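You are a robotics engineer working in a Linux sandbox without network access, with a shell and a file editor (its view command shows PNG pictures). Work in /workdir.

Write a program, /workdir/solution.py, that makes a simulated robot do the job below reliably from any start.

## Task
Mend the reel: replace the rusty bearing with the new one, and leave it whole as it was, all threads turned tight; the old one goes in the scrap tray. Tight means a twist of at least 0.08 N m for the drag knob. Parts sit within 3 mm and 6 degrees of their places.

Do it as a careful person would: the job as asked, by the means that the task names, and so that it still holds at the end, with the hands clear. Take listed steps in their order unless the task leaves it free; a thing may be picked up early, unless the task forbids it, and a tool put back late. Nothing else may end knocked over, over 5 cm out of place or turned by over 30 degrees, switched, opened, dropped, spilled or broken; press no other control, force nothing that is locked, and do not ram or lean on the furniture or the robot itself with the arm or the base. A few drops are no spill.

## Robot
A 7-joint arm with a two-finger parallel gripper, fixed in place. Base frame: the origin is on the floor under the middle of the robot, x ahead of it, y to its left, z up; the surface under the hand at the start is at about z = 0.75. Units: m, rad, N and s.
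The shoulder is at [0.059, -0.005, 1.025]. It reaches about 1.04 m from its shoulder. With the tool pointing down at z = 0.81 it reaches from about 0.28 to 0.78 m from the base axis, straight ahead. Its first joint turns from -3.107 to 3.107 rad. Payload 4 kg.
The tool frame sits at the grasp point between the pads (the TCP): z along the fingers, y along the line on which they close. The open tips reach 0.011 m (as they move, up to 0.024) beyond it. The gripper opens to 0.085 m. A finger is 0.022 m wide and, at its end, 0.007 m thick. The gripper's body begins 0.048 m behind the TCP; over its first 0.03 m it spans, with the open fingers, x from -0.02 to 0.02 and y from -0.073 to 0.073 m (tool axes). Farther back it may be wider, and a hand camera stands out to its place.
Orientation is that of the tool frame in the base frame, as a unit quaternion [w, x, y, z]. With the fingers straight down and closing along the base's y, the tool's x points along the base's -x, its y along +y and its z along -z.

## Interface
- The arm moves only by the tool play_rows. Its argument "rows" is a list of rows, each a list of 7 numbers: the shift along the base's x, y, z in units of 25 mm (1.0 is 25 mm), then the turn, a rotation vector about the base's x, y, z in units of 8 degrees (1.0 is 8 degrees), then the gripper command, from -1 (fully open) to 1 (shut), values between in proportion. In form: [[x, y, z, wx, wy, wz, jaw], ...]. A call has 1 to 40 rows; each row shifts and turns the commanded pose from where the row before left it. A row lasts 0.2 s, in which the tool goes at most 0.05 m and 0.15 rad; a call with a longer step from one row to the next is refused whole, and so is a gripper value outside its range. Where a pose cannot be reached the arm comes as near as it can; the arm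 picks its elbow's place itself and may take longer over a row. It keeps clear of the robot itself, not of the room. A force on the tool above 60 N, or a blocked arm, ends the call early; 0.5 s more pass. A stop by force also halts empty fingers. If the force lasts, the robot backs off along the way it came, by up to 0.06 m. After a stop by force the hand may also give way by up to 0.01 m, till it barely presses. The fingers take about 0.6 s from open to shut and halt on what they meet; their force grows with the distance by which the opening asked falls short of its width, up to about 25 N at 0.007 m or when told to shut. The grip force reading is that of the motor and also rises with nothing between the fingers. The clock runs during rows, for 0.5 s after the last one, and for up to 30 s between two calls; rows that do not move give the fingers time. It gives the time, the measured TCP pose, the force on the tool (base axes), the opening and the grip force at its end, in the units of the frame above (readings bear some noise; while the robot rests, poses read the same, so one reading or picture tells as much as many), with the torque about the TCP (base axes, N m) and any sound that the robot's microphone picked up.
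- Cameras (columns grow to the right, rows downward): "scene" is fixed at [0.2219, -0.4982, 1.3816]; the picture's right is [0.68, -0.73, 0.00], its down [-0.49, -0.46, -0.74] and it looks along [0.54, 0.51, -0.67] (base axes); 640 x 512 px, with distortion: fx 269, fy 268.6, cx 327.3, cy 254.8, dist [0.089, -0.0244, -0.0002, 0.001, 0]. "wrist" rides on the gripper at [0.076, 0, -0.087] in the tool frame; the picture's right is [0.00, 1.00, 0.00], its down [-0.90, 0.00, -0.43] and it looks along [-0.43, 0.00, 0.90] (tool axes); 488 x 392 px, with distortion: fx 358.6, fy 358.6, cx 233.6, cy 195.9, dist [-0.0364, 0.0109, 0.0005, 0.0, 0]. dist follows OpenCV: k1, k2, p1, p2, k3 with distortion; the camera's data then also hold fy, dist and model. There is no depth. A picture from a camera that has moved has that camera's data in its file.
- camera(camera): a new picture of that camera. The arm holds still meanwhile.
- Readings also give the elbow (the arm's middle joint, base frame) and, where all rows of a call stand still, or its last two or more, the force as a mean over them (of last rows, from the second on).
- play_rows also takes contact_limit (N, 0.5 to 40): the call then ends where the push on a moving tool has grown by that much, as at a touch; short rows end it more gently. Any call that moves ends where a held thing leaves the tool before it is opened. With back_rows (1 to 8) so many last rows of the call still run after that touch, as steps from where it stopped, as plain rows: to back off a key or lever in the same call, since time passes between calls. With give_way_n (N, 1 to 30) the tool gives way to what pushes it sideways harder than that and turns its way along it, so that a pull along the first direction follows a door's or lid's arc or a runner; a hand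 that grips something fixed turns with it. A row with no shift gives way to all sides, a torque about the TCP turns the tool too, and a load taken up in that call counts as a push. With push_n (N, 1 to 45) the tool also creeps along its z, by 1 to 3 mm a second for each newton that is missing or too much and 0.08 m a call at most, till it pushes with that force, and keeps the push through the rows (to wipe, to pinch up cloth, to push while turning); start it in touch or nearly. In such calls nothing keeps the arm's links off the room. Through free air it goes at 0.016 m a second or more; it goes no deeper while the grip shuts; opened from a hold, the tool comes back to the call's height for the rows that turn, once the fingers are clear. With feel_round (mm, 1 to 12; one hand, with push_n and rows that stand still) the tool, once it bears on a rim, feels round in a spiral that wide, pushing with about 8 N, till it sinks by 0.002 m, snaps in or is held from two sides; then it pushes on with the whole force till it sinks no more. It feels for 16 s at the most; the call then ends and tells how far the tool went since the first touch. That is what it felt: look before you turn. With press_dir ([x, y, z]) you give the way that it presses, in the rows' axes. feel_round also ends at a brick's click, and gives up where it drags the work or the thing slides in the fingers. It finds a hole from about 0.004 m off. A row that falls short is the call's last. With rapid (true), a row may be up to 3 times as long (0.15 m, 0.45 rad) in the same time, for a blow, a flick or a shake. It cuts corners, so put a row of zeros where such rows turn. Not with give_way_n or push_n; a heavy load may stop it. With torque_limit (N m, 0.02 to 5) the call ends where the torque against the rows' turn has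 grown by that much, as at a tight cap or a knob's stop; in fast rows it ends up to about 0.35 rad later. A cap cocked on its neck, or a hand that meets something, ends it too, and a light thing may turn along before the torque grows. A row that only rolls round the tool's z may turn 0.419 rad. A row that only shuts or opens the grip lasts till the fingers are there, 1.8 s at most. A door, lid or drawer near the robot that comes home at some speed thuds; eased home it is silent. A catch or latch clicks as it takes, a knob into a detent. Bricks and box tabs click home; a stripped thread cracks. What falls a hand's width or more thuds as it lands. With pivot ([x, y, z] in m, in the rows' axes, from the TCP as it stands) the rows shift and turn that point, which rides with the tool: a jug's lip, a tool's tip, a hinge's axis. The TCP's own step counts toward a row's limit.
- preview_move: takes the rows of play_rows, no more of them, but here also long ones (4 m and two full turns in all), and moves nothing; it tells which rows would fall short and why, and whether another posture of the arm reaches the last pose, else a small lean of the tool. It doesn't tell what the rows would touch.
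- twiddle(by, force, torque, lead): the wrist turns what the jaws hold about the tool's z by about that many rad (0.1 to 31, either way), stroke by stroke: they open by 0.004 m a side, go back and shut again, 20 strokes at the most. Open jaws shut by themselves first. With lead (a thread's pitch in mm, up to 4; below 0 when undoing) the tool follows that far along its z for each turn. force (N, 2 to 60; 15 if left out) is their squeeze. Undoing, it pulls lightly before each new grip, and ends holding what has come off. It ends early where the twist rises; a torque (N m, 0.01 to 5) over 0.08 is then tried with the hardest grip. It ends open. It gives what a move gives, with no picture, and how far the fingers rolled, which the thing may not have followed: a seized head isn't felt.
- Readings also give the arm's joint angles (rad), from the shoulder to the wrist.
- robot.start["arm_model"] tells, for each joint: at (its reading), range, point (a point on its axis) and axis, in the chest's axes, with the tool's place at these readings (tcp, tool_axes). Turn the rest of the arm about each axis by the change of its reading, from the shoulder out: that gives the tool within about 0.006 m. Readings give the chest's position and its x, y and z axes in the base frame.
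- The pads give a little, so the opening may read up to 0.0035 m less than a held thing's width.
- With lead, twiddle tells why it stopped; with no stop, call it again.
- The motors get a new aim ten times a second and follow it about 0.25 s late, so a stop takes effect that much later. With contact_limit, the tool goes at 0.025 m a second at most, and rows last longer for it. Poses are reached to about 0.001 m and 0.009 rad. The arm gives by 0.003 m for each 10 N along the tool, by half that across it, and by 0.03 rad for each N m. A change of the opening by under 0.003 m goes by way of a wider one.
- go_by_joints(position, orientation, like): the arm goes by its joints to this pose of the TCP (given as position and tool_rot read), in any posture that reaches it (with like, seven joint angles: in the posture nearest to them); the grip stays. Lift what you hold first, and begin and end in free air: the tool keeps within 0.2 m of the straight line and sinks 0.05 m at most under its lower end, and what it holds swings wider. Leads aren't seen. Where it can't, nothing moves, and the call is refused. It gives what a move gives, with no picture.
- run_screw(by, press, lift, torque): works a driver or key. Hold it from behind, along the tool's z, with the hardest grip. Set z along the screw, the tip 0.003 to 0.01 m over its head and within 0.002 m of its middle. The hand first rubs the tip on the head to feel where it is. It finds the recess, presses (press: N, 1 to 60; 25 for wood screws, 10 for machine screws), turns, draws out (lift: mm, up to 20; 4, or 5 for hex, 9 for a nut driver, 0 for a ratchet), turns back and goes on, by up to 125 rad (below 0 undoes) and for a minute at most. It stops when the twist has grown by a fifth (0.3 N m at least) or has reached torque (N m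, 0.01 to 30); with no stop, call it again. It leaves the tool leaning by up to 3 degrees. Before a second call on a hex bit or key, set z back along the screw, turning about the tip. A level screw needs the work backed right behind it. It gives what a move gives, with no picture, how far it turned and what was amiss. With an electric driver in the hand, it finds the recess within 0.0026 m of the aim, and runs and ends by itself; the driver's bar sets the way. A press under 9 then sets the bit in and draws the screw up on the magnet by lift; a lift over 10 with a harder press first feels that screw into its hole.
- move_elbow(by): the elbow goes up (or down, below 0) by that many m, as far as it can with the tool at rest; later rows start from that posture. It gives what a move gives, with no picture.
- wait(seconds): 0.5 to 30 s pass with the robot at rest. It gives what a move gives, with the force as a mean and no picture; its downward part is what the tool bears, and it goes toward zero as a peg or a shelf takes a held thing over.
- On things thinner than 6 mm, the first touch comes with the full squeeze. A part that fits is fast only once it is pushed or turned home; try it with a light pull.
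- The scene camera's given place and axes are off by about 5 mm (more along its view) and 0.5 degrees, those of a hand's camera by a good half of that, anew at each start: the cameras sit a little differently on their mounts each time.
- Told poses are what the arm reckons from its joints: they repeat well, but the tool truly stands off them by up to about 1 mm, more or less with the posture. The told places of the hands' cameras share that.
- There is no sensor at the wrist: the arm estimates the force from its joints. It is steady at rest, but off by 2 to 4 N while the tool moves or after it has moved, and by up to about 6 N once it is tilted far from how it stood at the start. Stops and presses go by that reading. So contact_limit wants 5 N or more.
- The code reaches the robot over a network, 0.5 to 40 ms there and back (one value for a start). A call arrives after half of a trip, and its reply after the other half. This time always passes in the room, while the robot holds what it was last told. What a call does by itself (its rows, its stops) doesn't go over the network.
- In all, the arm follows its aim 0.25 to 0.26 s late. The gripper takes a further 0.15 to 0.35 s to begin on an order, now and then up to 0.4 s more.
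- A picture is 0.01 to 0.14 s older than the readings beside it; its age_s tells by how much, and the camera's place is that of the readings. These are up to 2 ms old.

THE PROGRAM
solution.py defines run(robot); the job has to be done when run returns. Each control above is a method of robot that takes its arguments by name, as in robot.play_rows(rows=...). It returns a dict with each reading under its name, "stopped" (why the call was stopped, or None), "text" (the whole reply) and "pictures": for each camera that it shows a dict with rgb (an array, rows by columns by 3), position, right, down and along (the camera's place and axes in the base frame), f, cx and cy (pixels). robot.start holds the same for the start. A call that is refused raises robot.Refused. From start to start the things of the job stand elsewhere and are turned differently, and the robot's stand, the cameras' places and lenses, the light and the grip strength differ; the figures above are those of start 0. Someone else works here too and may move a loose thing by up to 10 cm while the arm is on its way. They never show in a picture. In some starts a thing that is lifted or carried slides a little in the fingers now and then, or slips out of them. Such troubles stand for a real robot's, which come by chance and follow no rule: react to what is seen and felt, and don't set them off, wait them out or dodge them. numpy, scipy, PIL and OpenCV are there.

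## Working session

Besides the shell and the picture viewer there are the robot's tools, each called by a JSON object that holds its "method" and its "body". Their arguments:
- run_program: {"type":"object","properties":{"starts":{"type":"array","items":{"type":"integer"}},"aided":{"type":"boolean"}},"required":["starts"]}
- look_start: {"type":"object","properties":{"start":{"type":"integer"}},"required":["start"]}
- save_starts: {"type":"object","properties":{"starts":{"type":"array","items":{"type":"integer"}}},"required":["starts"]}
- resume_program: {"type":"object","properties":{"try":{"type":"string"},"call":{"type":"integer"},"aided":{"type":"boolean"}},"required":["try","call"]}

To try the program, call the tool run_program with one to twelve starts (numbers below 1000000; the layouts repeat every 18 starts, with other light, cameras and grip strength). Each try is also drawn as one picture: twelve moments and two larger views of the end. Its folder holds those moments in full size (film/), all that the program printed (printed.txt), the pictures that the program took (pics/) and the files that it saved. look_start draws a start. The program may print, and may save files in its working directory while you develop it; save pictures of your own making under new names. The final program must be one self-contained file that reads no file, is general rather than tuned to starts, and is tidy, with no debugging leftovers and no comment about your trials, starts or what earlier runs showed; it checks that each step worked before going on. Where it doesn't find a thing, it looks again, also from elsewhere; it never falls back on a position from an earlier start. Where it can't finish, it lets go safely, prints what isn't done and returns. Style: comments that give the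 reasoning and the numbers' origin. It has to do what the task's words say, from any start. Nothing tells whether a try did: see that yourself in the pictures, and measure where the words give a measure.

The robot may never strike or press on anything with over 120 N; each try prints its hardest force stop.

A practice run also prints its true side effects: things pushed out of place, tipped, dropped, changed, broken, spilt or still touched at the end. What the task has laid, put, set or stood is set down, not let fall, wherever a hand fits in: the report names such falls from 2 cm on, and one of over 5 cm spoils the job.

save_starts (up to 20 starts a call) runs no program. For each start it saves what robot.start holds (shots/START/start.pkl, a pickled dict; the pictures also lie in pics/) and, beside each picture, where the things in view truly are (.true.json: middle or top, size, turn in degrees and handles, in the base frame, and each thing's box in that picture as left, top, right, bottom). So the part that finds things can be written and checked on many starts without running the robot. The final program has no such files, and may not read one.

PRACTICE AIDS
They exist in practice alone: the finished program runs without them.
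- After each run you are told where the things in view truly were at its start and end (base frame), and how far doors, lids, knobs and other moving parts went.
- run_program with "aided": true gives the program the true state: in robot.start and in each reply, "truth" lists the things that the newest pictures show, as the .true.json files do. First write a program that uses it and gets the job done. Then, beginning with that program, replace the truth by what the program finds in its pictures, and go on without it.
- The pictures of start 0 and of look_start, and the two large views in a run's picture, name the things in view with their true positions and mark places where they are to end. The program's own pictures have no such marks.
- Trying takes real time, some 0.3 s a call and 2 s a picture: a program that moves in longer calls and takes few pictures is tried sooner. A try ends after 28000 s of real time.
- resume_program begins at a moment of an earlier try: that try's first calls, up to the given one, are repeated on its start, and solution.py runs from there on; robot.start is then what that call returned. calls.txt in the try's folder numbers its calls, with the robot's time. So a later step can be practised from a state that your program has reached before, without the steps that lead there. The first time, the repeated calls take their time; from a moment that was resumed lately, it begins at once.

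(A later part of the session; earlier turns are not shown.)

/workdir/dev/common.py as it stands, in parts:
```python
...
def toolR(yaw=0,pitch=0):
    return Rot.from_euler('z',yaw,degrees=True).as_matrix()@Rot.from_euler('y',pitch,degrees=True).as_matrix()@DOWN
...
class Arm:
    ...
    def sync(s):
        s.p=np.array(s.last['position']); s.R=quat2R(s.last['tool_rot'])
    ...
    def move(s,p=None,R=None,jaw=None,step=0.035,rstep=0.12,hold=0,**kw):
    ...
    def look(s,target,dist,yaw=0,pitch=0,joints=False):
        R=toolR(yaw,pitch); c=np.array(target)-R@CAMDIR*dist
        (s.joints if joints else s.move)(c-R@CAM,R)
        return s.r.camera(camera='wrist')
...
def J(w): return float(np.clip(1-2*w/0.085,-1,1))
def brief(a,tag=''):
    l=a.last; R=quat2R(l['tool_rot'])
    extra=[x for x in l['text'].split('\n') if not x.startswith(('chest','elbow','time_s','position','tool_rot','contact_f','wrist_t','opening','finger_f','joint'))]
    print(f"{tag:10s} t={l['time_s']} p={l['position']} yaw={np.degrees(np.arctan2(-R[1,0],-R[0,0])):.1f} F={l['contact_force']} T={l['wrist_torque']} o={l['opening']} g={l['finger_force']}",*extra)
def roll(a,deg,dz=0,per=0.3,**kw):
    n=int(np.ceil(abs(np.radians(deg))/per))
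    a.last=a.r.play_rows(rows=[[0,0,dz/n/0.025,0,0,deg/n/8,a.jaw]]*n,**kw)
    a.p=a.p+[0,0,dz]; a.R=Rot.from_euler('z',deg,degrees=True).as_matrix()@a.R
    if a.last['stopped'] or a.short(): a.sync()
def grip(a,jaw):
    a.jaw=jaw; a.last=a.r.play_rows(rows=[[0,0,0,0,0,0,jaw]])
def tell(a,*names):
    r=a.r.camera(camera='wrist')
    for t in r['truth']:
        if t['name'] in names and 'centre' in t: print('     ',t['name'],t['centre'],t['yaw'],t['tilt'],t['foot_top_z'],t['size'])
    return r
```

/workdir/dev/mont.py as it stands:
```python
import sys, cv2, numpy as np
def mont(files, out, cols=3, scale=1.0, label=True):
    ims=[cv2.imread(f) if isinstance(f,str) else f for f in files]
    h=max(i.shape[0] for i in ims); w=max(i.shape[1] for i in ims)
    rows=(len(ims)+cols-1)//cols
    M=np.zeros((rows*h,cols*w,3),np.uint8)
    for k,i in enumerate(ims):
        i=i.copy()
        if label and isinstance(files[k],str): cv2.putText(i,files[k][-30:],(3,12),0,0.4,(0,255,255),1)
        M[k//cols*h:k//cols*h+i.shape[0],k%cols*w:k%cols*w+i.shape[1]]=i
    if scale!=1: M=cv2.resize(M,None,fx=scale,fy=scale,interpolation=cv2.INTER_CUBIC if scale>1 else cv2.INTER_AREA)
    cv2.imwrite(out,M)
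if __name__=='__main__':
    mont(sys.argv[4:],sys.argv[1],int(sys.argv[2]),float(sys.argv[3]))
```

```bash
cd /workdir; tail -1 runs/005_start0/calls.txt; cat dev/common.py > solution.py; cat >> solution.py <<'EOF'
def run(robot):
    a=Arm(robot); a.jaw=1
    k=np.array([0.625,-0.27,0.927])
    a.move([0.53,-0.20,0.99],toolR(0)); a.move([0.53,-0.20,0.815],toolR(0)); brief(a,'above'); tell(a,'drag knob')
    a.move([0.53,-0.20,0.795],step=0.004,contact_limit=6); brief(a,'touch'); tell(a,'drag knob')
    grip(a,J(0.03)); a.move([0.53,-0.20,0.85]); tell(a,'drag knob')
    a.move([0.53,-0.20,0.99],jaw=-1)
    a.look(k-[0,0,0.01],0.15,0,0)
    a.look(k-[0,0,0.01],0.15,0,-35)
    a.move([k[0],k[1],0.97],toolR(0)); a.move([k[0],k[1],0.97],toolR(90)); tell(a,'reel spool')
    a.move([k[0],k[1],0.914],toolR(90),J(0.072),step=0.01); brief(a,'at spool'); tell(a,'reel spool')
    grip(a,1); brief(a,'grip');tell(a,'reel spool')
    for i in range(7):
        a.move(a.p+[0,0,0.01],step=0.005); brief(a,'lift')
    tell(a,'reel spool')
    a.move([0.55,-0.125,0.99],toolR(0)); a.move([0.55,-0.125,0.82],toolR(0)); brief(a,'above'); tell(a,'reel spool')
    a.move([0.55,-0.125,0.795],step=0.004,contact_limit=6); brief(a,'touch'); tell(a,'reel spool')
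    grip(a,-1); a.move([0.55,-0.125,0.87]); tell(a,'reel spool')
    a.move([0.55,-0.125,0.99])
    a.look(k-[0,0,0.04],0.17,0,0); a.look(k-[0,0,0.04],0.17,0,-45)
    a.move([k[0],k[1],0.97],toolR(0)); a.move([k[0],k[1],0.97],toolR(90)); a.look(k-[0,0,0.04],0.17,90,0); a.look(k-[0,0,0.04],0.17,90,-35); brief(a)
    a.move([k[0],k[1],0.97],toolR(90)); r=tell(a,'rusty bearing'); print(r['truth'])
EOF
```

```text
116 167.9 s camera
```

{"method": "resume_program", "body": {"try": "runs/005_start0", "call": 116, "aided": true}}

```text
start 0: the program ran to its end; ended at 226 s after 49 calls; force stops 0; side effects: none; picture: runs/006_start0/film.png
truly, at the start (base frame, m): new bearing middle [0.66, -0.135, 0.771], turned -90.0 degrees; reel spool middle [0.625, -0.27, 0.89], turned -90.0 degrees; drag knob middle [0.625, -0.27, 0.927], turned -90.0 degrees; scrap tray top [0.56, -0.405, 0.764], turned -90.0 degrees
truly, at the end (base frame, m): new bearing middle [0.66, -0.135, 0.771], turned -90.0 degrees; reel spool middle [0.548, -0.124, 0.784], turned 180.0 degrees; drag knob middle [0.529, -0.2, 0.773], turned 0.0 degrees; rusty bearing middle [0.625, -0.27, 0.879], turned -90.0 degrees; scrap tray top [0.56, -0.405, 0.764], turned -90.0 degrees; fishing reel middle [0.639, -0.266, 0.842], turned -90.0 degrees; reel work board middle [0.615, -0.27, 0.761], turned -90.0 degrees; scrap tray middle [0.56, -0.405, 0.768], turned -90.0 degrees; scale hook middle [0.781, -0.283, 0.757], turned to -0.1 degrees (shut -100.0, open 100.0); scale ring middle [0.807, -0.284, 0.764], turned to 15.1 degrees (shut -100.0, open 100.0); load stem middle [0.818, -0.284, 0.764], slid to -0.0 (shut -0.001, open 0.006); battery lid middle [0.85, -0.285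, 0.778], turned to -0.0 degrees (shut 0.0, open 120.0); fish scale middle [0.905, -0.285, 0.764], turned -91.0 degrees; treble hook middle [0.859, -0.103, 0.757], turned -179.0 degrees; treble hook middle [0.862, -0.053, 0.758], turned -167.0 degrees; shad lure middle [0.884, -0.069, 0.757], turned -99.0 degrees
truly, parts that move: scale hook turns from -100 (shut) to 100 (open) degrees: -0.1 at the start, -0.1 to -0.1 on the way, -0.1 at the end; scale ring turns from -100 (shut) to 100 (open) degrees: 15.1 at the start, 15.1 to 15.1 on the way, 15.1 at the end; load stem slides from -1 (shut) to 6 (open) mm: -0 at the start, -0 to -0 on the way, -0 at the end; battery lid turns from 0 (shut) to 120 (open) degrees: -0 at the start, -0 to -0 on the way, -0 at the end; battery lid catch turns from 0 (shut) to 30 (open) degrees: -0 at the start, -0 to -0 on the way, -0 at the end; scale power button slides from 0 (shut) to 2 (open) mm: -0 at the start, -0 to -0 on the way, -0 at the end; scale zero button slides from 0 (shut) to 2 (open) mm: -0 at the start, -0 to -0 on the way, -0 at the end; scale unit button slides from 0 (shut) to 2 (open) mm: -0 at the start, -0 to -0 on the way, -0 at the end
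0.005 m and 0.07 rad)
      rusty bearing [0.625, -0.27, 0.879] -90.0 0 [0.876, 0.883] [0.022, 0.021, 0.007]
[{'name': 'new bearing', 'centre': [0.66, -0.135, 0.771], 'size': [0.022, 0.021, 0.007], 'yaw': -90.0, 'tilt': 0, 'foot_top_z': [0.768, 0.775]}, {'name': 'reel spool', 'centre': [0.548, -0.124, 0.784], 'size': [0.058, 0.058, 0.048], 'yaw': 180.0, 'tilt': 0, 'foot_top_z': [0.76, 0.808]}, {'name': 'drag knob', 'centre': [0.529, -0.2, 0.773], 'size': [0.036, 0.034, 0.026], 'yaw': 0.0, 'tilt': 0, 'foot_top_z': [0.76, 0.786]}, {'name': 'rusty bearing', 'centre': [0.625, -0.27, 0.879], 'size': [0.022, 0.021, 0.007], 'yaw': -90.0, 'tilt': 0, 'foot_top_z': [0.876, 0.883]}, {'name': 'scrap tray', 'top': [0.56, -0.405, 0.764], 'size': [0.068, 0.052], 'yaw': -90.0}, {'name': 'fishing reel', 'centre': [0.639, -0.266, 0.842], 'size': [0.147, 0.122, 0.164], 'yaw': -90.0, 'tilt': 0, 'foot_top_z': [0.76, 0.924]}, {'name': 'reel work board', 'centre': [0.615, -0.27, 0.761], 'size': [0.36, 0.22, 0.022], 'yaw': -90.0, 'tilt': 0, 'foot_top_z': [0.75, 0.772]}, {'name': 'scrap tray', 'centre': [0.56, -0.405, 0.768], 'size': [0.08, 0.064, 0.016], 'yaw': -90.0, 'tilt': 0, 'foot_top_z': [0.76, 0.776]}, {'name': 'scale hook', 'centre': [0.781, -0.283, 0.757], 'moves': 'turns', 'axis': [-0.26, 0.0, 0.97], 'pivot': [0.804, -0.284, 0.763], 'now': -0.1, 'shut_open': [-100.0, 100.0]}, {'name': 'scale ring', 'centre': [0.807, -0.284, 0.764], 'moves': 'turns', 'axis': [-0.01, -1.0, 0.0], 'pivot': [0.81, -0.284, 0.764], 'now': 15.1, 'shut_open': [-100.0, 100.0]}, {'name': 'load stem', 'centre': [0.818, -0.284, 0.764], 'moves': 'slides', 'axis': [-1.0, 0.01, 0.0], 'now': -0.0, 'shut_open': [-0.001, 0.006]}, {'name': 'battery lid', 'centre': [0.85, -0.285, 0.778], 'handles': [[0.837, -0.285, 0.782]],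 'moves': 'turns', 'axis': [0.01, 1.0, 0.0], 'pivot': [0.866, -0.285, 0.779], 'now': -0.0, 'shut_open': [0.0, 120.0]}, {'name': 'fish scale', 'centre': [0.905, -0.285, 0.764], 'size': [0.072, 0.175, 0.029], 'yaw': -91.0, 'tilt': 0, 'foot_top_z': [0.75, 0.779]}, {'name': 'treble hook', 'centre': [0.859, -0.103, 0.757], 'size': [0.024, 0.018, 0.016], 'yaw': -179.0, 'tilt': 2, 'foot_top_z': [0.749, 0.765]}, {'name': 'split ring', 'centre': [0.872, -0.104, 0.756], 'size': [0.011, 0.008, 0.001], 'yaw': 179.0, 'tilt': 40, 'foot_top_z': [0.751, 0.76]}, {'name': 'treble hook', 'centre': [0.862, -0.053, 0.758], 'size': [0.024, 0.018, 0.016], 'yaw': -167.0, 'tilt': 7, 'foot_top_z': [0.749, 0.768]}]
```

```bash
cd /workdir; d=runs/006_start0; head -n -1 $d/printed.txt | cut -c1-200; ls $d/pics | grep png | tr '\n' ' '; python3 dev/mont.py dev/m1.png 4 1 $(ls $d/pics/*wrist.png | tail -n 15)
```

```text
above      t=173.2 p=[0.53, -0.2009, 0.814] yaw=-0.2 F=[0.1, 0.1, -0.6] T=[-0.01, 0.01, 0.08] o=0.0099 g=24.4
      drag knob [0.529, -0.2, 0.789] 0.0 1 [0.776, 0.802] [0.036, 0.034, 0.026]
touch      t=175.0 p=[0.5302, -0.2005, 0.7976] yaw=-0.2 F=[-0.6, 0.0, 1.0] T=[-0.01, -0.09, 0.01] o=0.0099 g=24.8 stopped in row 5: the force on the tool changed by as much as was asked; the commanded
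      drag knob [0.529, -0.2, 0.773] 0.0 0 [0.76, 0.786] [0.036, 0.034, 0.026]
      drag knob [0.529, -0.2, 0.773] 0.0 0 [0.76, 0.786] [0.036, 0.034, 0.026]
      reel spool [0.625, -0.27, 0.89] -90.0 0 [0.866, 0.914] [0.058, 0.058, 0.048]
at spool   t=190.4 p=[0.6253, -0.2697, 0.9148] yaw=90.2 F=[-0.6, 0.1, -1.0] T=[-0.04, -0.11, -0.04] o=0.0724 g=0.1
      reel spool [0.625, -0.27, 0.89] -90.0 0 [0.866, 0.914] [0.058, 0.058, 0.048]
grip       t=192.1 p=[0.6251, -0.2697, 0.9146] yaw=90.2 F=[-0.5, -0.6, -1.5] T=[0.09, -0.15, -0.06] o=0.0528 g=24.9 mean force: [-0.31, -0.47, -1.37]
      reel spool [0.625, -0.27, 0.89] -90.0 0 [0.866, 0.914] [0.058, 0.058, 0.048]
lift       t=193.3 p=[0.6253, -0.2698, 0.9247] yaw=90.2 F=[-0.7, 0.9, -3.8] T=[-0.18, -0.1, -0.18] o=0.0528 g=24.8
lift       t=194.5 p=[0.6252, -0.2698, 0.9342] yaw=90.2 F=[-0.1, -0.3, -3.3] T=[0.0, 0.02, -0.01] o=0.0528 g=24.7
lift       t=195.6 p=[0.6252, -0.2698, 0.9437] yaw=90.2 F=[0.2, 0.6, -1.7] T=[0.09, 0.14, -0.03] o=0.0528 g=24.8
lift       t=196.8 p=[0.6254, -0.2697, 0.954] yaw=90.2 F=[-1.1, 1.0, -2.3] T=[-0.07, -0.16, -0.13] o=0.0528 g=24.2
lift       t=197.9 p=[0.6249, -0.2696, 0.9639] yaw=90.2 F=[-0.2, -0.5, -1.6] T=[0.01, -0.14, -0.16] o=0.0528 g=24.7
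lift       t=199.1 p=[0.6247, -0.2697, 0.9738] yaw=90.2 F=[0.8, -0.1, -2.3] T=[0.05, 0.21, -0.05] o=0.0528 g=24.7
lift       t=200.2 p=[0.6245, -0.2698, 0.9836] yaw=90.2 F=[0.2, 0.4, -2.2] T=[-0.11, 0.12, -0.03] o=0.0528 g=24.5
      reel spool [0.625, -0.27, 0.959] -90.0 0 [0.935, 0.983] [0.058, 0.058, 0.048]
above      t=205.3 p=[0.5494, -0.1237, 0.8189] yaw=0.1 F=[-0.3, 1.0, -1.4] T=[-0.19, -0.01, -0.09] o=0.0528 g=25.1
      reel spool [0.548, -0.123, 0.794] 180.0 0 [0.77, 0.819] [0.058, 0.058, 0.048]
touch      t=207.0 p=[0.5495, -0.1243, 0.8086] yaw=0.1 F=[0.0, 0.1, 0.5] T=[-0.06, 0.09, -0.11] o=0.0528 g=24.7 stopped in row 5: the force on the tool changed by as much as was asked; the commanded p
      reel spool [0.548, -0.124, 0.784] 180.0 0 [0.76, 0.808] [0.058, 0.058, 0.048]
      reel spool [0.548, -0.124, 0.784] 180.0 0 [0.76, 0.808] [0.058, 0.058, 0.048]
           t=224.6 p=[0.6251, -0.2941, 0.9463] yaw=89.7 F=[-2.6, 1.2, -0.4] T=[0.0, -0.17, -0.16] o=0.0851 g=0.1 out of reach, approached as far as the arm can: row 5 (row 5: joint 4, 6 at its end (1 
      rusty bearing [0.625, -0.27, 0.879] -90.0 0 [0.876, 0.883] [0.022, 0.021, 0.007]
143_wrist.png 146_wrist.png 148_wrist.png 152_wrist.png 155_wrist.png 157_wrist.png 161_wrist.png 163_wrist.png 165_wrist.png 174_wrist.png 177_wrist.png 179_wrist.png 182_wrist.png 186_wrist.png 188_wrist.png 193_wrist.png 195_wrist.png 197_wrist.png 
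```

View /workdir/dev/m1.png

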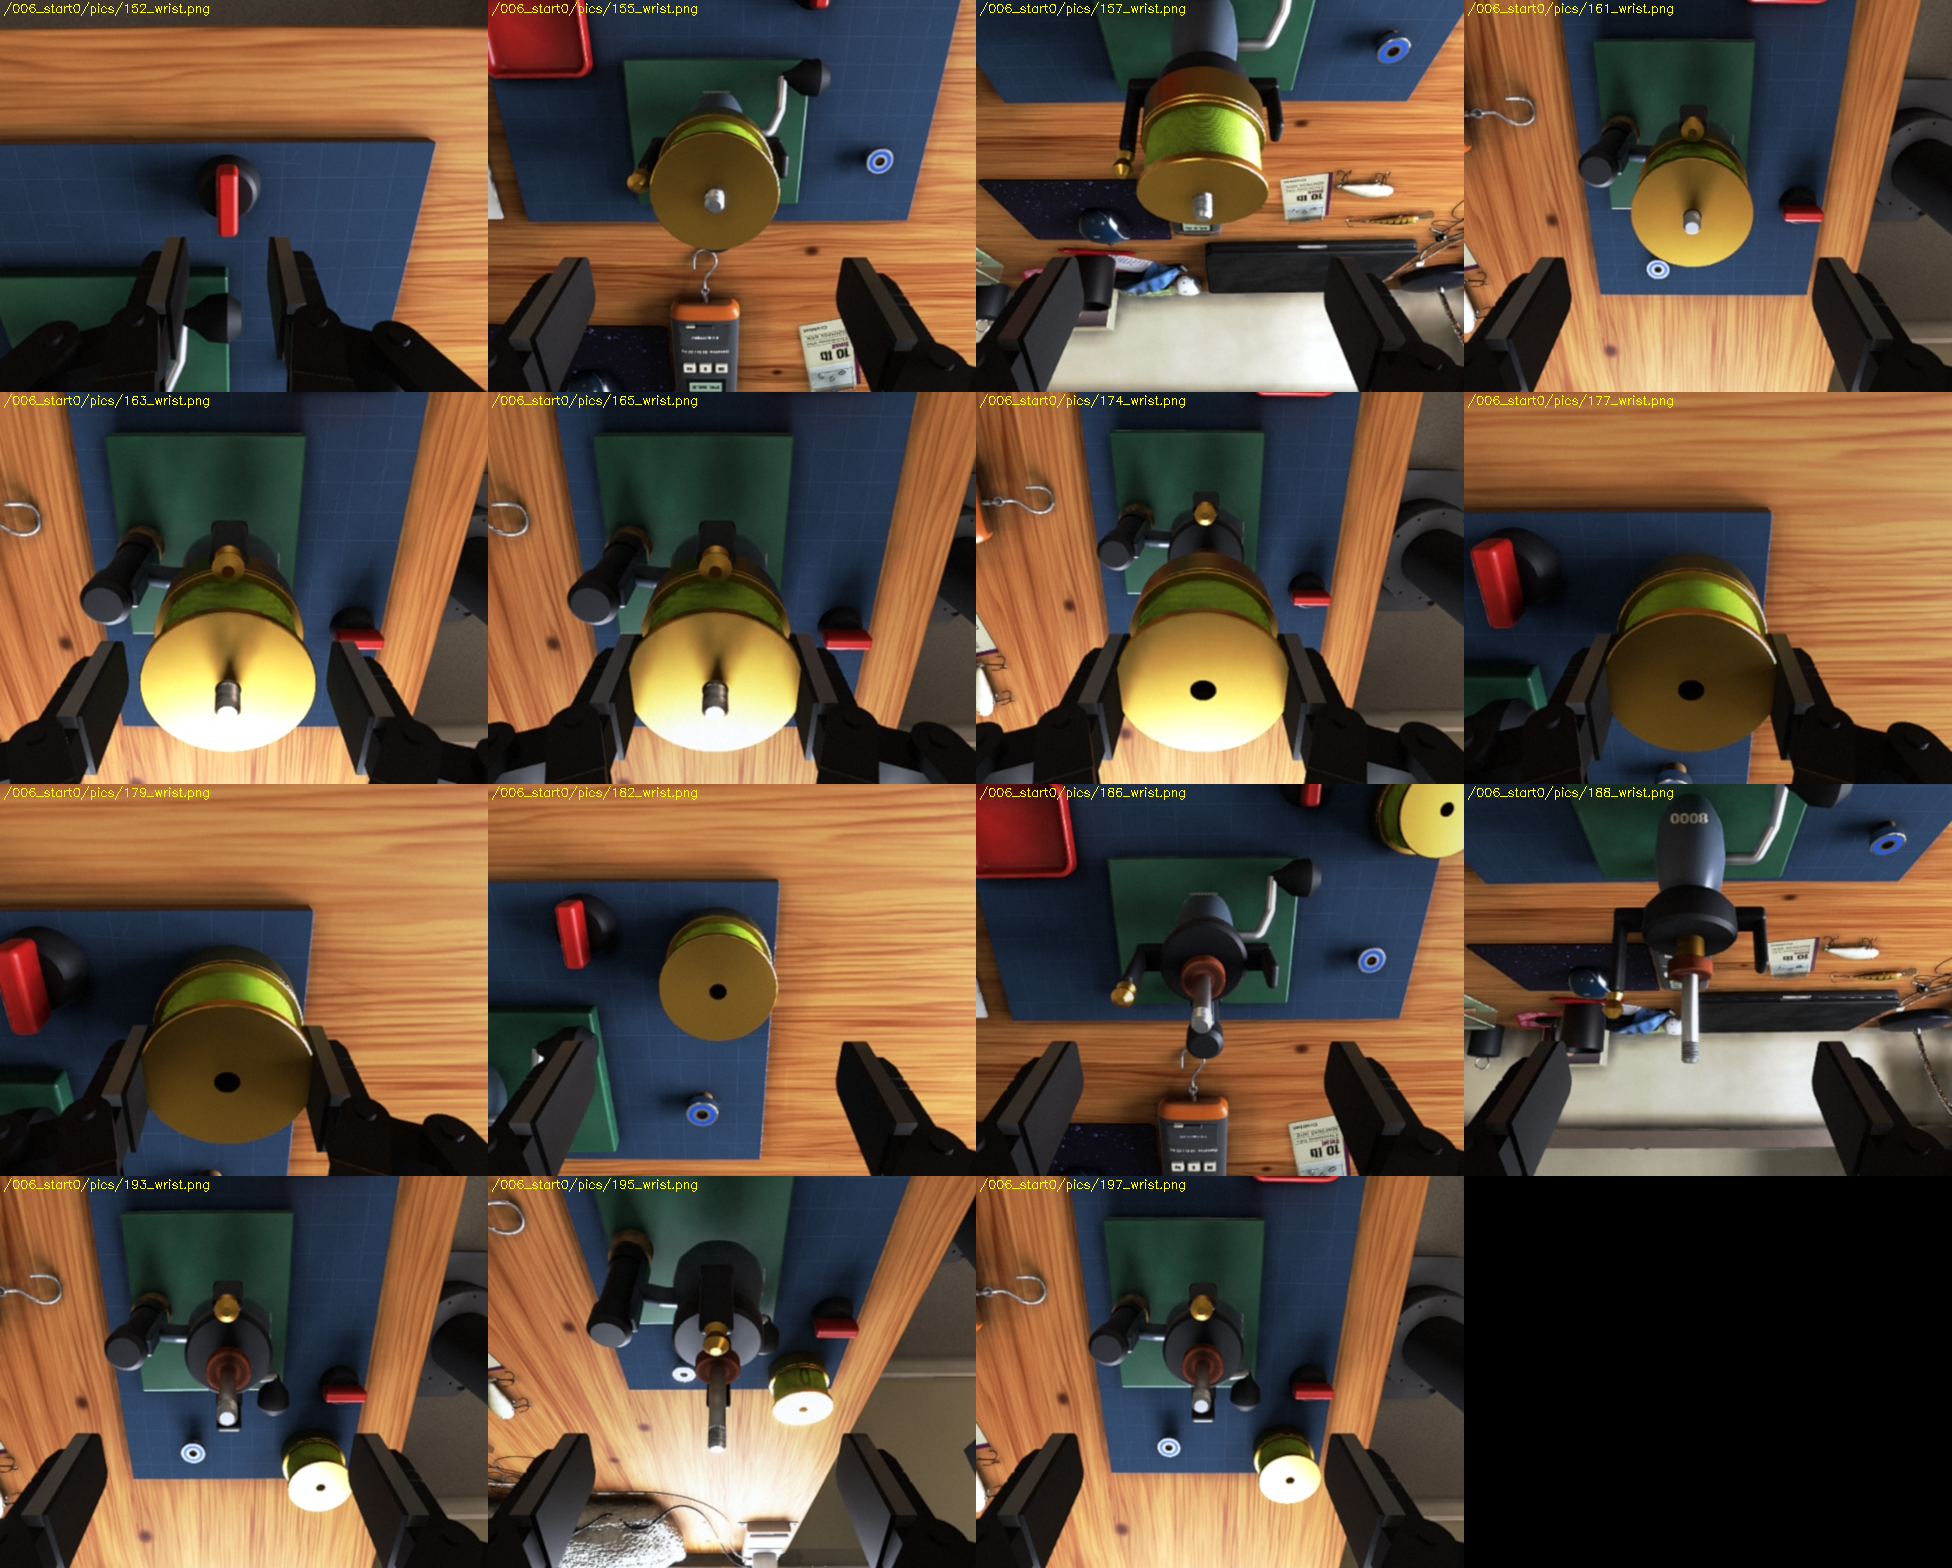

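```bash
cd /workdir; tail -1 runs/006_start0/calls.txt; cat >> dev/common.py <<'EOF'
def exact(a,p,R=None,tol=0.00015,n=4,**kw):
    """move, then correct by the measured error"""
    p=np.array(p,float); a.move(p,R,**kw)
    for i in range(n):
        e=p-np.array(a.last['position'])
        if np.linalg.norm(e[:2])<tol: break
        a.move(a.p+e); print('   corr',np.round(e*1000,1),'->',np.round((p-a.last['position'])*1000,1))
EOF
cat dev/common.py > solution.py; cat >> solution.py <<'EOF'
def run(robot):
    a=Arm(robot); a.jaw=-1
    k=np.array([0.625,-0.27,0.927])
    a.move([k[0],k[1],0.97],toolR(270),J(0.04)) if False else None
    a.move([k[0],k[1],0.97],toolR(180),J(0.04)); a.move([k[0],k[1],0.97],toolR(270)); tell(a,'rusty bearing')
    exact(a,[k[0],k[1],0.8985],step=0.01); brief(a,'at'); tell(a,'rusty bearing')
    grip(a,1); brief(a,'grip'); tell(a,'rusty bearing')
    for i in range(6):
        a.move(a.p+[0,0,0.01],step=0.005); brief(a,'lift')
    tell(a,'rusty bearing')
    a.move([0.56,-0.405,0.97],toolR(270)); a.move([0.56,-0.405,0.80]); brief(a,'above'); tell(a,'rusty bearing')
    a.move([0.56,-0.405,0.78],step=0.004,contact_limit=6); brief(a,'touch'); tell(a,'rusty bearing')
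    grip(a,J(0.032)); a.move([0.56,-0.405,0.85]); tell(a,'rusty bearing')
    a.move([0.56,-0.405,0.98]); a.move([0.66,-0.135,0.98],toolR(270),J(0.04)); a.move([0.66,-0.135,0.83]); tell(a,'new bearing')
    exact(a,[0.66,-0.135,0.7905],step=0.01); brief(a,'at'); tell(a,'new bearing')
    grip(a,1); brief(a,'grip'); tell(a,'new bearing')
    a.move(a.p+[0,0,0.01],step=0.005); brief(a,'lift')
    a.move([0.66,-0.135,0.97]); tell(a,'new bearing')
    exact(a,[k[0],k[1],0.951],toolR(270)); brief(a,'over'); tell(a,'new bearing')
    for i in range(8):
        a.move(a.p-[0,0,0.002],contact_limit=6); brief(a,'down')
    tell(a,'new bearing')
    a.move([a.p[0],a.p[1],0.892],step=0.004,contact_limit=8); brief(a,'seat'); tell(a,'new bearing')
    grip(a,J(0.04)); a.move([k[0],k[1],0.97]); tell(a,'new bearing')
EOF
```

```text
165 226.3 s camera
```

{"method": "resume_program", "body": {"try": "runs/006_start0", "call": 165, "aided": true}}

```text
start 0: the program ran to its end; ended at 287 s after 61 calls; force stops 0; side effects: none; picture: runs/007_start0/film.png
truly, at the start (base frame, m): new bearing middle [0.66, -0.135, 0.771], turned -90.0 degrees; reel spool middle [0.625, -0.27, 0.89], turned -90.0 degrees; drag knob middle [0.625, -0.27, 0.927], turned -90.0 degrees; scrap tray top [0.56, -0.405, 0.764], turned -90.0 degrees
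truly, at the end (base frame, m): reel spool middle [0.549, -0.125, 0.784], turned -180.0 degrees; drag knob middle [0.529, -0.2, 0.773], turned 0.0 degrees; rusty bearing middle [0.651, -0.133, 0.782], turned -90.0 degrees; scrap tray top [0.654, -0.133, 0.779], turned -90.0 degrees; fishing reel middle [0.639, -0.268, 0.842], turned -89.0 degrees; reel work board middle [0.615, -0.271, 0.761], turned -90.0 degrees; scrap tray middle [0.654, -0.133, 0.783], turned -90.0 degrees; scale hook middle [0.781, -0.283, 0.757], turned to -0.1 degrees (shut -100.0, open 100.0); scale ring middle [0.807, -0.284, 0.764], turned to 15.1 degrees (shut -100.0, open 100.0); load stem middle [0.818, -0.284, 0.764], slid to -0.0 (shut -0.001, open 0.006); battery lid catch middle [0.836, -0.299, 0.778], turned to -0.0 degrees (shut 0.0, open 30.0); battery lid middle [0.85, -0.285, 0.778], turned to -0.0 degrees (shut 0.0, open 120.0); fish scale middle [0.905, -0.285, 0.764], turned -91.0 degrees; small link pack middle [0.917, -0.135, 0.754], turned -77.0 degrees; shad lure middle [0.884, -0.069, 0.757], turned -99.0 degrees; computer mouse middle [0.978, -0.423, 0.771], turned -80.0 degrees
truly, parts that move: scale hook turns from -100 (shut) to 100 (open) degrees: -0.1 at the start, -0.1 to -0.1 on the way, -0.1 at the end; battery lid turns from 0 (shut) to 120 (open) degrees: -0 at the start, -0 to -0 on the way, -0 at the end; scale ring turns from -100 (shut) to 100 (open) degrees: 15.1 at the start, 15.1 to 15.1 on the way, 15.1 at the end; load stem slides from -1 (shut) to 6 (open) mm: -0 at the start, -0 to -0 on the way, -0 at the end; battery lid catch turns from 0 (shut) to 30 (open) degrees: -0 at the start, -0 to -0 on the way, -0 at the end
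0.561, -0.406, 0.781] -90.0 1 [0.777, 0.784] [0.022, 0.021, 0.007]
touch      t=250.8 p=[0.5606, -0.4057, 0.7883] yaw=-89.8 F=[0.7, -0.1, -0.6] T=[-0.01, 0.03, -0.06] o=0.0209 g=24.7 stopped in row 6: the force on the tool changed by as much as was asked; the commanded pose now lies on the row's line, as far along as the tool got
      rusty bearing [0.561, -0.405, 0.769] -90.0 1 [0.765, 0.773] [0.022, 0.021, 0.007]
      rusty bearing [0.561, -0.404, 0.829] -89.0 0 [0.825, 0.832] [0.022, 0.021, 0.007]
   corr [-1.   0.  -9.6] -> [-1.1  0.  -8.7]
   corr [-1.1  0.  -8.7] -> [-1.1  0.  -7.6]
   corr [-1.1  0.  -7.6] -> [-2.9  1.3 -5.2]
   corr [-2.9  1.3 -5.2] -> [-2.7  1.3 -4.3]
at         t=263.4 p=[0.6627, -0.1363, 0.7948] yaw=-90.0 F=[-4.3, -0.5, 47.9] T=[-0.03, 0.43, -0.05] o=0.0552 g=12.5
grip       t=269.0 p=[0.6625, -0.1361, 0.7943] yaw=-90.0 F=[-5.2, -0.1, 48.9] T=[-0.03, 0.41, 0.02] o=0.0561 g=11.2 mean force: [-4.9, 0.11, 47.68]
lift       t=270.2 p=[0.6623, -0.1361, 0.7945] yaw=-90.0 F=[1.0, -1.3, 33.9] T=[-0.05, 0.29, 0.01] o=0.0557 g=11.7
   corr [ 0.5 -5.7  5.2] -> [0.8 0.5 0.9]
   corr [0.8 0.5 0.9] -> [0.9 0.  0. ]
   corr [0.9 0.  0. ] -> [ 0.4  0.2 -0.3]
   corr [ 0.4  0.2 -0.3] -> [ 0.4  0.1 -0.3]
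over       t=276.2 p=[0.6246, -0.2701, 0.9513] yaw=-89.5 F=[-3.1, 8.3, -3.0] T=[0.15, -0.03, -0.06] o=0.0 g=18.0
down       t=277.0 p=[0.625, -0.2695, 0.9509] yaw=-89.6 F=[-4.3, 8.6, -0.7] T=[0.23, 0.07, -0.07] o=0.0 g=14.8
down       t=277.7 p=[0.6255, -0.2686, 0.9504] yaw=-89.5 F=[-4.3, 9.7, 2.3] T=[0.13, -0.03, -0.12] o=0.0 g=15.6
down       t=278.5 p=[0.626, -0.268, 0.9498] yaw=-89.5 F=[-2.0, 10.3, 3.3] T=[0.09, 0.12, -0.08] o=0.0 g=16.8
down       t=279.2 p=[0.6268, -0.2684, 0.9487] yaw=-89.5 F=[-1.1, 10.4, 4.2] T=[0.09, 0.13, -0.12] o=0.0 g=16.7
down       t=280.0 p=[0.6271, -0.2678, 0.9474] yaw=-89.5 F=[-1.2, 10.9, 5.0] T=[0.1, 0.2, -0.11] o=0.0 g=17.2
down       t=280.7 p=[0.6277, -0.2667, 0.9449] yaw=-89.5 F=[1.1, 12.0, 4.4] T=[0.07, -0.04, -0.03] o=0.0 g=17.0
down       t=281.5 p=[0.6279, -0.267, 0.9436] yaw=-89.5 F=[-0.1, 11.0, 5.9] T=[0.2, 0.07, -0.07] o=0.0 g=17.3
down       t=282.2 p=[0.6284, -0.2661, 0.9409] yaw=-89.5 F=[1.9, 11.3, 5.0] T=[0.21, -0.04, -0.06] o=0.0 g=17.2
seat       t=283.6 p=[0.6287, -0.2607, 0.9339] yaw=-89.2 F=[-1.6, 7.7, -4.5] T=[0.09, -0.22, -0.16] o=0.0 g=17.3 stopped in row 4: the force on the tool changed by as much as was asked; the commanded pose now lies on the row's line, as far along as the tool got
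```

```bash
cd /workdir; d=runs/007_start0; head -n 24 $d/printed.txt | cut -c1-170; python3 dev/mont.py dev/m1.png 4 0.8 $(ls $d/pics/*wrist.png | head -n 8); cat $d/calls.txt | sed -n '166,200p' | tr '\n' ';'
```

```text
      rusty bearing [0.625, -0.27, 0.879] -90.0 0 [0.876, 0.883] [0.022, 0.021, 0.007]
   corr [-0.4  0.7  0.1] -> [-0.4  0.4 -0.5]
   corr [-0.4  0.4 -0.5] -> [ 0.3 -0.7 -0.5]
   corr [ 0.3 -0.7 -0.5] -> [-0.5  0.1  0.8]
   corr [-0.5  0.1  0.8] -> [-0.3  0.1 -0.5]
at         t=237.1 p=[0.6253, -0.2701, 0.899] yaw=-89.8 F=[0.0, 0.3, -1.1] T=[-0.04, 0.04, -0.08] o=0.0405 g=0.0
      rusty bearing [0.625, -0.27, 0.879] -90.0 0 [0.876, 0.883] [0.022, 0.021, 0.007]
grip       t=238.7 p=[0.625, -0.2702, 0.899] yaw=-89.8 F=[0.2, -0.5, -1.0] T=[0.06, 0.03, -0.07] o=0.0209 g=24.4 mean force: [-0.02, 0.1, -0.87]
      rusty bearing [0.625, -0.27, 0.88] -90.0 2 [0.876, 0.883] [0.022, 0.021, 0.007]
lift       t=239.9 p=[0.6246, -0.27, 0.9091] yaw=-89.8 F=[-0.7, -0.2, -2.0] T=[0.0, -0.11, -0.02] o=0.0209 g=24.8
lift       t=241.0 p=[0.6245, -0.27, 0.9195] yaw=-89.8 F=[-0.2, -0.6, -1.3] T=[0.14, 0.02, -0.13] o=0.0209 g=24.3
lift       t=242.2 p=[0.6247, -0.2702, 0.929] yaw=-89.8 F=[-0.6, -0.9, -1.8] T=[0.17, -0.09, -0.17] o=0.0209 g=25.0
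lift       t=243.3 p=[0.6247, -0.2705, 0.9385] yaw=-89.8 F=[-0.4, -0.7, -2.0] T=[0.01, -0.05, -0.12] o=0.0209 g=24.6
lift       t=244.5 p=[0.6247, -0.27, 0.9491] yaw=-89.8 F=[-0.9, -0.9, -2.2] T=[0.08, -0.19, -0.12] o=0.0209 g=25.1
lift       t=245.6 p=[0.6244, -0.2698, 0.9585] yaw=-89.8 F=[0.0, 0.8, -1.4] T=[-0.22, -0.02, -0.04] o=0.0209 g=24.4
      rusty bearing [0.624, -0.27, 0.939] -90.0 1 [0.935, 0.943] [0.022, 0.021, 0.007]
above      t=248.9 p=[0.5608, -0.4059, 0.8001] yaw=-89.8 F=[0.4, 0.6, -1.4] T=[-0.01, 0.06, -0.07] o=0.0209 g=25.2
      rusty bearing [0.561, -0.406, 0.781] -90.0 1 [0.777, 0.784] [0.022, 0.021, 0.007]
touch      t=250.8 p=[0.5606, -0.4057, 0.7883] yaw=-89.8 F=[0.7, -0.1, -0.6] T=[-0.01, 0.03, -0.06] o=0.0209 g=24.7 stopped in row 6: the force on the tool changed by as 
      rusty bearing [0.561, -0.405, 0.769] -90.0 1 [0.765, 0.773] [0.022, 0.021, 0.007]
      rusty bearing [0.561, -0.404, 0.829] -89.0 0 [0.825, 0.832] [0.022, 0.021, 0.007]
   corr [-1.   0.  -9.6] -> [-1.1  0.  -8.7]
   corr [-1.1  0.  -8.7] -> [-1.1  0.  -7.6]
   corr [-1.1  0.  -7.6] -> [-2.9  1.3 -5.2]
166 228.5 s play_rows;167 231.9 s play_rows;168 231.9 s camera;169 234.1 s play_rows;170 234.8 s play_rows;171 235.6 s play_rows;172 236.3 s play_rows;173 237.1 s play_rows;174 237.1 s camera;175 238.7 s play_rows;176 238.7 s camera;177 239.9 s play_rows;178 241.0 s play_rows;179 242.2 s play_rows;180 243.3 s play_rows;181 244.5 s play_rows;182 245.6 s play_rows;183 245.7 s camera;184 247.2 s play_rows;185 248.9 s play_rows;186 248.9 s camera;187 250.8 s play_rows;188 250.8 s camera;189 251.9 s play_rows;190 252.9 s play_rows;191 252.9 s camera;192 254.3 s play_rows;193 256.6 s play_rows;194 258.2 s play_rows;195 258.2 s camera;196 260.4 s play_rows;197 261.1 s play_rows;198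 261.9 s play_rows;199 262.6 s play_rows;200 263.4 s play_rows;
```

View /workdir/dev/m1.png

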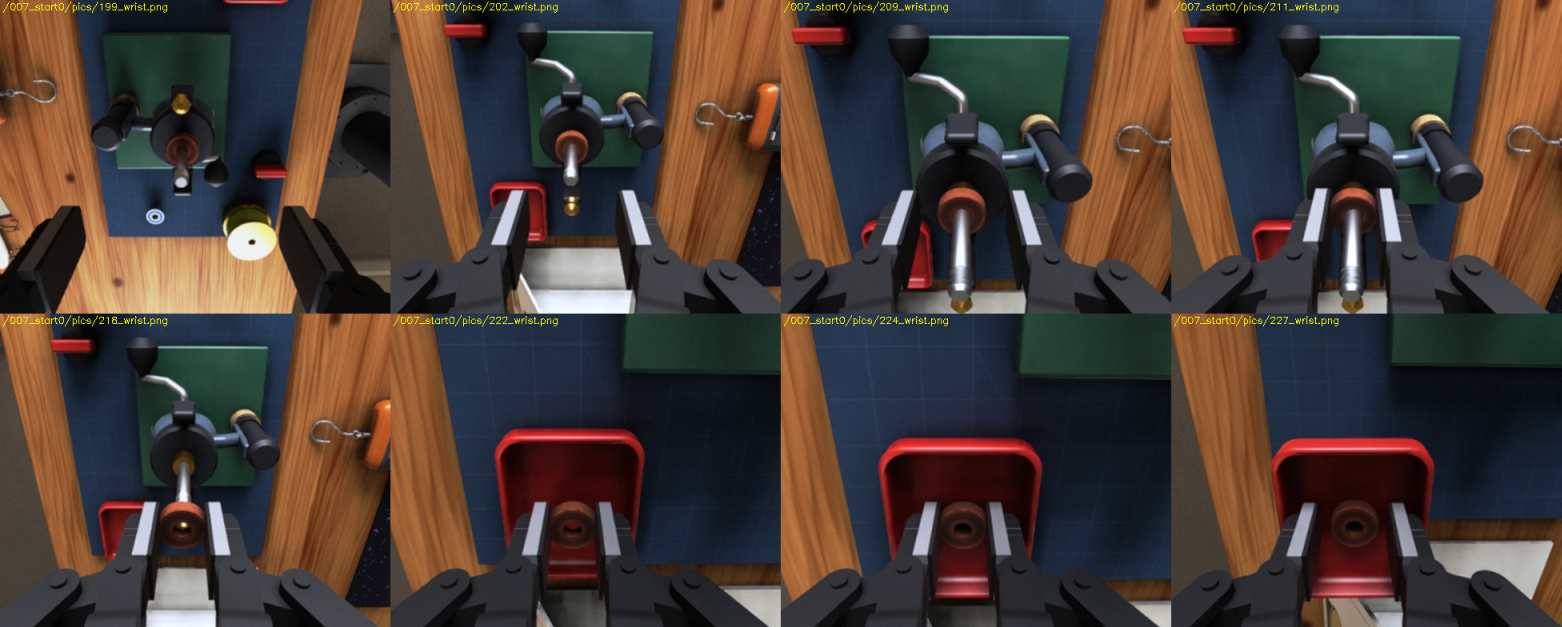

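```bash
cd /workdir; cat dev/common.py > solution.py; cat >> solution.py <<'EOF'
def run(robot):
    a=Arm(robot); a.jaw=1
    k=np.array([0.625,-0.27,0.927])
    a.move([0.56,-0.405,0.95],toolR(360-1e-3)) if False else None
    a.move([0.56,-0.405,0.97]); a.move(R=toolR(180)); a.move([0.56,-0.405,0.80]); brief(a,'above'); tell(a,'rusty bearing')
    a.move([0.56,-0.405,0.78],step=0.004,contact_limit=6); brief(a,'touch'); tell(a,'rusty bearing')
    grip(a,J(0.027)); brief(a,'open'); a.move([0.56,-0.405,0.85]); tell(a,'rusty bearing','scrap tray')
    a.move([0.56,-0.405,0.98]); a.move([0.66,-0.135,0.98],toolR(270),J(0.04)); a.move([0.66,-0.135,0.83]); tell(a,'new bearing')
    a.move([0.66,-0.135,0.7905],step=0.01); brief(a,'at'); tell(a,'new bearing')
    grip(a,1); brief(a,'grip'); tell(a,'new bearing')
    a.move(a.p+[0,0,0.01],step=0.005); brief(a,'lift')
    a.move([0.66,-0.135,0.97]); tell(a,'new bearing')
    a.move([k[0],k[1],0.97]); a.move([k[0],k[1],0.951],toolR(270)); brief(a,'over'); tell(a,'new bearing')
    for i in range(8):
        a.move(a.p-[0,0,0.002],contact_limit=6); brief(a,'down')
    tell(a,'new bearing')
    a.move([a.p[0],a.p[1],0.892],step=0.004,contact_limit=8); brief(a,'seat'); tell(a,'new bearing')
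    grip(a,J(0.04)); a.move([k[0],k[1],0.97]); tell(a,'new bearing')
EOF
```

```text
(no output)
```

{"method": "resume_program", "body": {"try": "runs/007_start0", "call": 183, "aided": true}}

```text
start 0: the program ran to its end; ended at 282 s after 37 calls; force stops 0; side effects: none; picture: runs/008_start0/film.png
truly, at the start (base frame, m): new bearing middle [0.66, -0.135, 0.771], turned -90.0 degrees; reel spool middle [0.625, -0.27, 0.89], turned -90.0 degrees; drag knob middle [0.625, -0.27, 0.927], turned -90.0 degrees; scrap tray top [0.56, -0.405, 0.764], turned -90.0 degrees
truly, at the end (base frame, m): new bearing middle [0.625, -0.27, 0.879], turned -90.0 degrees; reel spool middle [0.548, -0.124, 0.784], turned -180.0 degrees; drag knob middle [0.529, -0.199, 0.773], turned 0.0 degrees; rusty bearing middle [0.56, -0.404, 0.767], turned 180.0 degrees; scrap tray top [0.56, -0.405, 0.764], turned -90.0 degrees; fishing reel middle [0.639, -0.266, 0.842], turned -90.0 degrees; reel work board middle [0.615, -0.27, 0.761], turned -90.0 degrees; scrap tray middle [0.56, -0.405, 0.768], turned -90.0 degrees; scale hook middle [0.781, -0.283, 0.757], turned to -0.1 degrees (shut -100.0, open 100.0); scale ring middle [0.807, -0.284, 0.764], turned to 15.1 degrees (shut -100.0, open 100.0); load stem middle [0.818, -0.284, 0.764], slid to -0.0 (shut -0.001, open 0.006); battery lid catch middle [0.836, -0.299, 0.778], turned to -0.0 degrees (shut 0.0, open 30.0); battery lid middle [0.85, -0.285, 0.778], turned to -0.0 degrees (shut 0.0, open 120.0); fish scale middle [0.905, -0.285, 0.764], turned -91.0 degrees; shad lure middle [0.884, -0.069, 0.757], turned -99.0 degrees; small link pack middle [0.917, -0.135, 0.754], turned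 -77.0 degrees
truly, parts that move: scale hook turns from -100 (shut) to 100 (open) degrees: -0.1 at the start, -0.1 to -0.1 on the way, -0.1 at the end; scale ring turns from -100 (shut) to 100 (open) degrees: 15.1 at the start, 15.1 to 15.1 on the way, 15.1 at the end; load stem slides from -1 (shut) to 6 (open) mm: -0 at the start, -0 to -0 on the way, -0 at the end; battery lid turns from 0 (shut) to 120 (open) degrees: -0 at the start, -0 to -0 on the way, -0 at the end; battery lid catch turns from 0 (shut) to 30 (open) degrees: -0 at the start, -0 to -0 on the way, -0 at the end; scale power button slides from 0 (shut) to 2 (open) mm: -0 at the start, -0 to -0 on the way, -0 at the end; scale zero button slides from 0 (shut) to 2 (open) mm: -0 at the start, -0 to -0 on the way, -0 at the end; scale unit button slides from 0 (shut) to 2 (open) mm: -0 at the start, -0 to -0 on the way, -0 at the end
.56, -0.404, 0.767] 180.0 0 [0.764, 0.771] [0.022, 0.021, 0.007]
      scrap tray [0.56, -0.405, 0.768] -90.0 0 [0.76, 0.776] [0.08, 0.064, 0.016]
      new bearing [0.66, -0.135, 0.771] -90.0 0 [0.768, 0.775] [0.022, 0.021, 0.007]
at         t=264.0 p=[0.6595, -0.1354, 0.7899] yaw=-89.7 F=[-0.3, 0.8, 0.9] T=[-0.09, -0.13, -0.05] o=0.0405 g=0.1
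      new bearing [0.66, -0.135, 0.771] -90.0 0 [0.768, 0.775] [0.022, 0.021, 0.007]
grip       t=265.4 p=[0.6594, -0.1354, 0.7908] yaw=-89.7 F=[0.1, 0.9, -0.1] T=[-0.12, -0.02, 0.0] o=0.0209 g=24.8 mean force: [0.33, 0.91, 0.17]
      new bearing [0.659, -0.135, 0.772] -90.0 0 [0.768, 0.775] [0.022, 0.021, 0.007]
lift       t=266.6 p=[0.6599, -0.135, 0.8001] yaw=-89.7 F=[-1.4, -0.3, -0.1] T=[0.02, -0.09, -0.1] o=0.0209 g=25.0
      new bearing [0.659, -0.134, 0.951] -90.0 0 [0.947, 0.954] [0.022, 0.021, 0.007]
over       t=270.4 p=[0.6241, -0.2707, 0.9515] yaw=-89.7 F=[-0.3, 0.3, -2.2] T=[0.01, -0.01, -0.07] o=0.0209 g=24.9
      new bearing [0.624, -0.27, 0.932] -90.0 0 [0.929, 0.936] [0.022, 0.021, 0.007]
down       t=271.2 p=[0.6239, -0.2705, 0.9487] yaw=-89.8 F=[0.0, -1.1, -1.2] T=[0.22, 0.08, 0.13] o=0.0209 g=24.8
down       t=271.9 p=[0.6241, -0.2705, 0.9465] yaw=-89.8 F=[-0.1, -0.1, -1.2] T=[0.06, 0.06, -0.07] o=0.0209 g=25.2
down       t=272.7 p=[0.6244, -0.2705, 0.9453] yaw=-89.7 F=[1.2, -0.6, 0.1] T=[0.18, 0.13, -0.03] o=0.0209 g=25.2
down       t=273.4 p=[0.6244, -0.2702, 0.9425] yaw=-89.7 F=[0.7, 0.4, -1.0] T=[0.01, -0.05, -0.07] o=0.0209 g=24.6
down       t=274.2 p=[0.6247, -0.2702, 0.9406] yaw=-89.7 F=[0.8, 0.3, -0.8] T=[-0.08, 0.04, -0.07] o=0.0209 g=24.9
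down       t=274.9 p=[0.6248, -0.2704, 0.9386] yaw=-89.7 F=[0.3, 0.3, -1.1] T=[-0.05, -0.1, -0.08] o=0.0209 g=24.6
down       t=275.7 p=[0.6246, -0.2703, 0.9372] yaw=-89.7 F=[0.0, 0.5, -0.6] T=[-0.1, -0.12, 0.06] o=0.0209 g=25.1
down       t=276.4 p=[0.6246, -0.2702, 0.9348] yaw=-89.8 F=[0.6, 1.0, 0.1] T=[-0.22, 0.09, 0.02] o=0.0209 g=24.7
      new bearing [0.625, -0.27, 0.915] -90.0 0 [0.912, 0.919] [0.022, 0.021, 0.007]
seat       t=279.4 p=[0.6247, -0.2703, 0.8987] yaw=-89.7 F=[1.6, 0.5, 0.8] T=[-0.03, 0.18, -0.02] o=0.0209 g=25.3 stopped in row 11: the force on the tool changed by as much as was asked; the commanded pose now lies on the row's line, as far along as the tool got
      new bearing [0.624, -0.27, 0.879] -90.0 0 [0.876, 0.883] [0.022, 0.021, 0.007]
      new bearing [0.625, -0.27, 0.879] -90.0 0 [0.876, 0.883] [0.022, 0.021, 0.007]
```

```bash
cd /workdir; tail -1 runs/008_start0/calls.txt; cat dev/common.py > solution.py; cat >> solution.py <<'EOF'
def run(robot):
    a=Arm(robot); a.jaw=-1
    k=np.array([0.625,-0.27,0.927]); s=[0.5485,-0.124]; n=[0.5293,-0.1995]
    a.move([*s,0.97],toolR(270)); a.move([*s,0.86]); tell(a,'reel spool')
    a.move([*s,0.8085],step=0.01); grip(a,1); brief(a,'grip'); tell(a,'reel spool')
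    a.move([*s,0.985]); a.move([k[0],k[1],0.985]); brief(a,'over'); tell(a,'reel spool')
    a.move([k[0],k[1],0.905],step=0.004,contact_limit=6); brief(a,'seat'); tell(a,'reel spool')
    grip(a,J(0.07)); a.move([k[0],k[1],0.98]); tell(a,'reel spool')
    a.move([*n,0.98],toolR(180),J(0.03)); a.move([*n,0.84]); tell(a,'drag knob')
    a.move([*n,0.7995],step=0.01); grip(a,1); brief(a,'grip'); tell(a,'drag knob')
    a.move([*n,0.98]); a.move([k[0],k[1],0.975],toolR(270)); brief(a,'over'); tell(a,'drag knob')
    a.move([k[0],k[1],0.95],step=0.003,contact_limit=5); brief(a,'touch'); tell(a,'drag knob')
    z=a.last['position'][2]-0.001
    a.move([k[0],k[1],z]); brief(a,'press')
    for i in range(16):
        roll(a,-180,-0.0005,torque_limit=0.2); brief(a,'rolled'); tell(a,'drag knob'); z-=0.0005
        if a.last['stopped'] or 'stopped' in a.last['text']: break
        grip(a,J(0.045)); a.sync(); a.move([k[0],k[1],z],toolR(180),rstep=0.14); a.move(R=toolR(270),rstep=0.14); grip(a,1)
    a.last=robot.wait(seconds=1); brief(a,'wait')
EOF
```

```text
220 281.8 s camera
```

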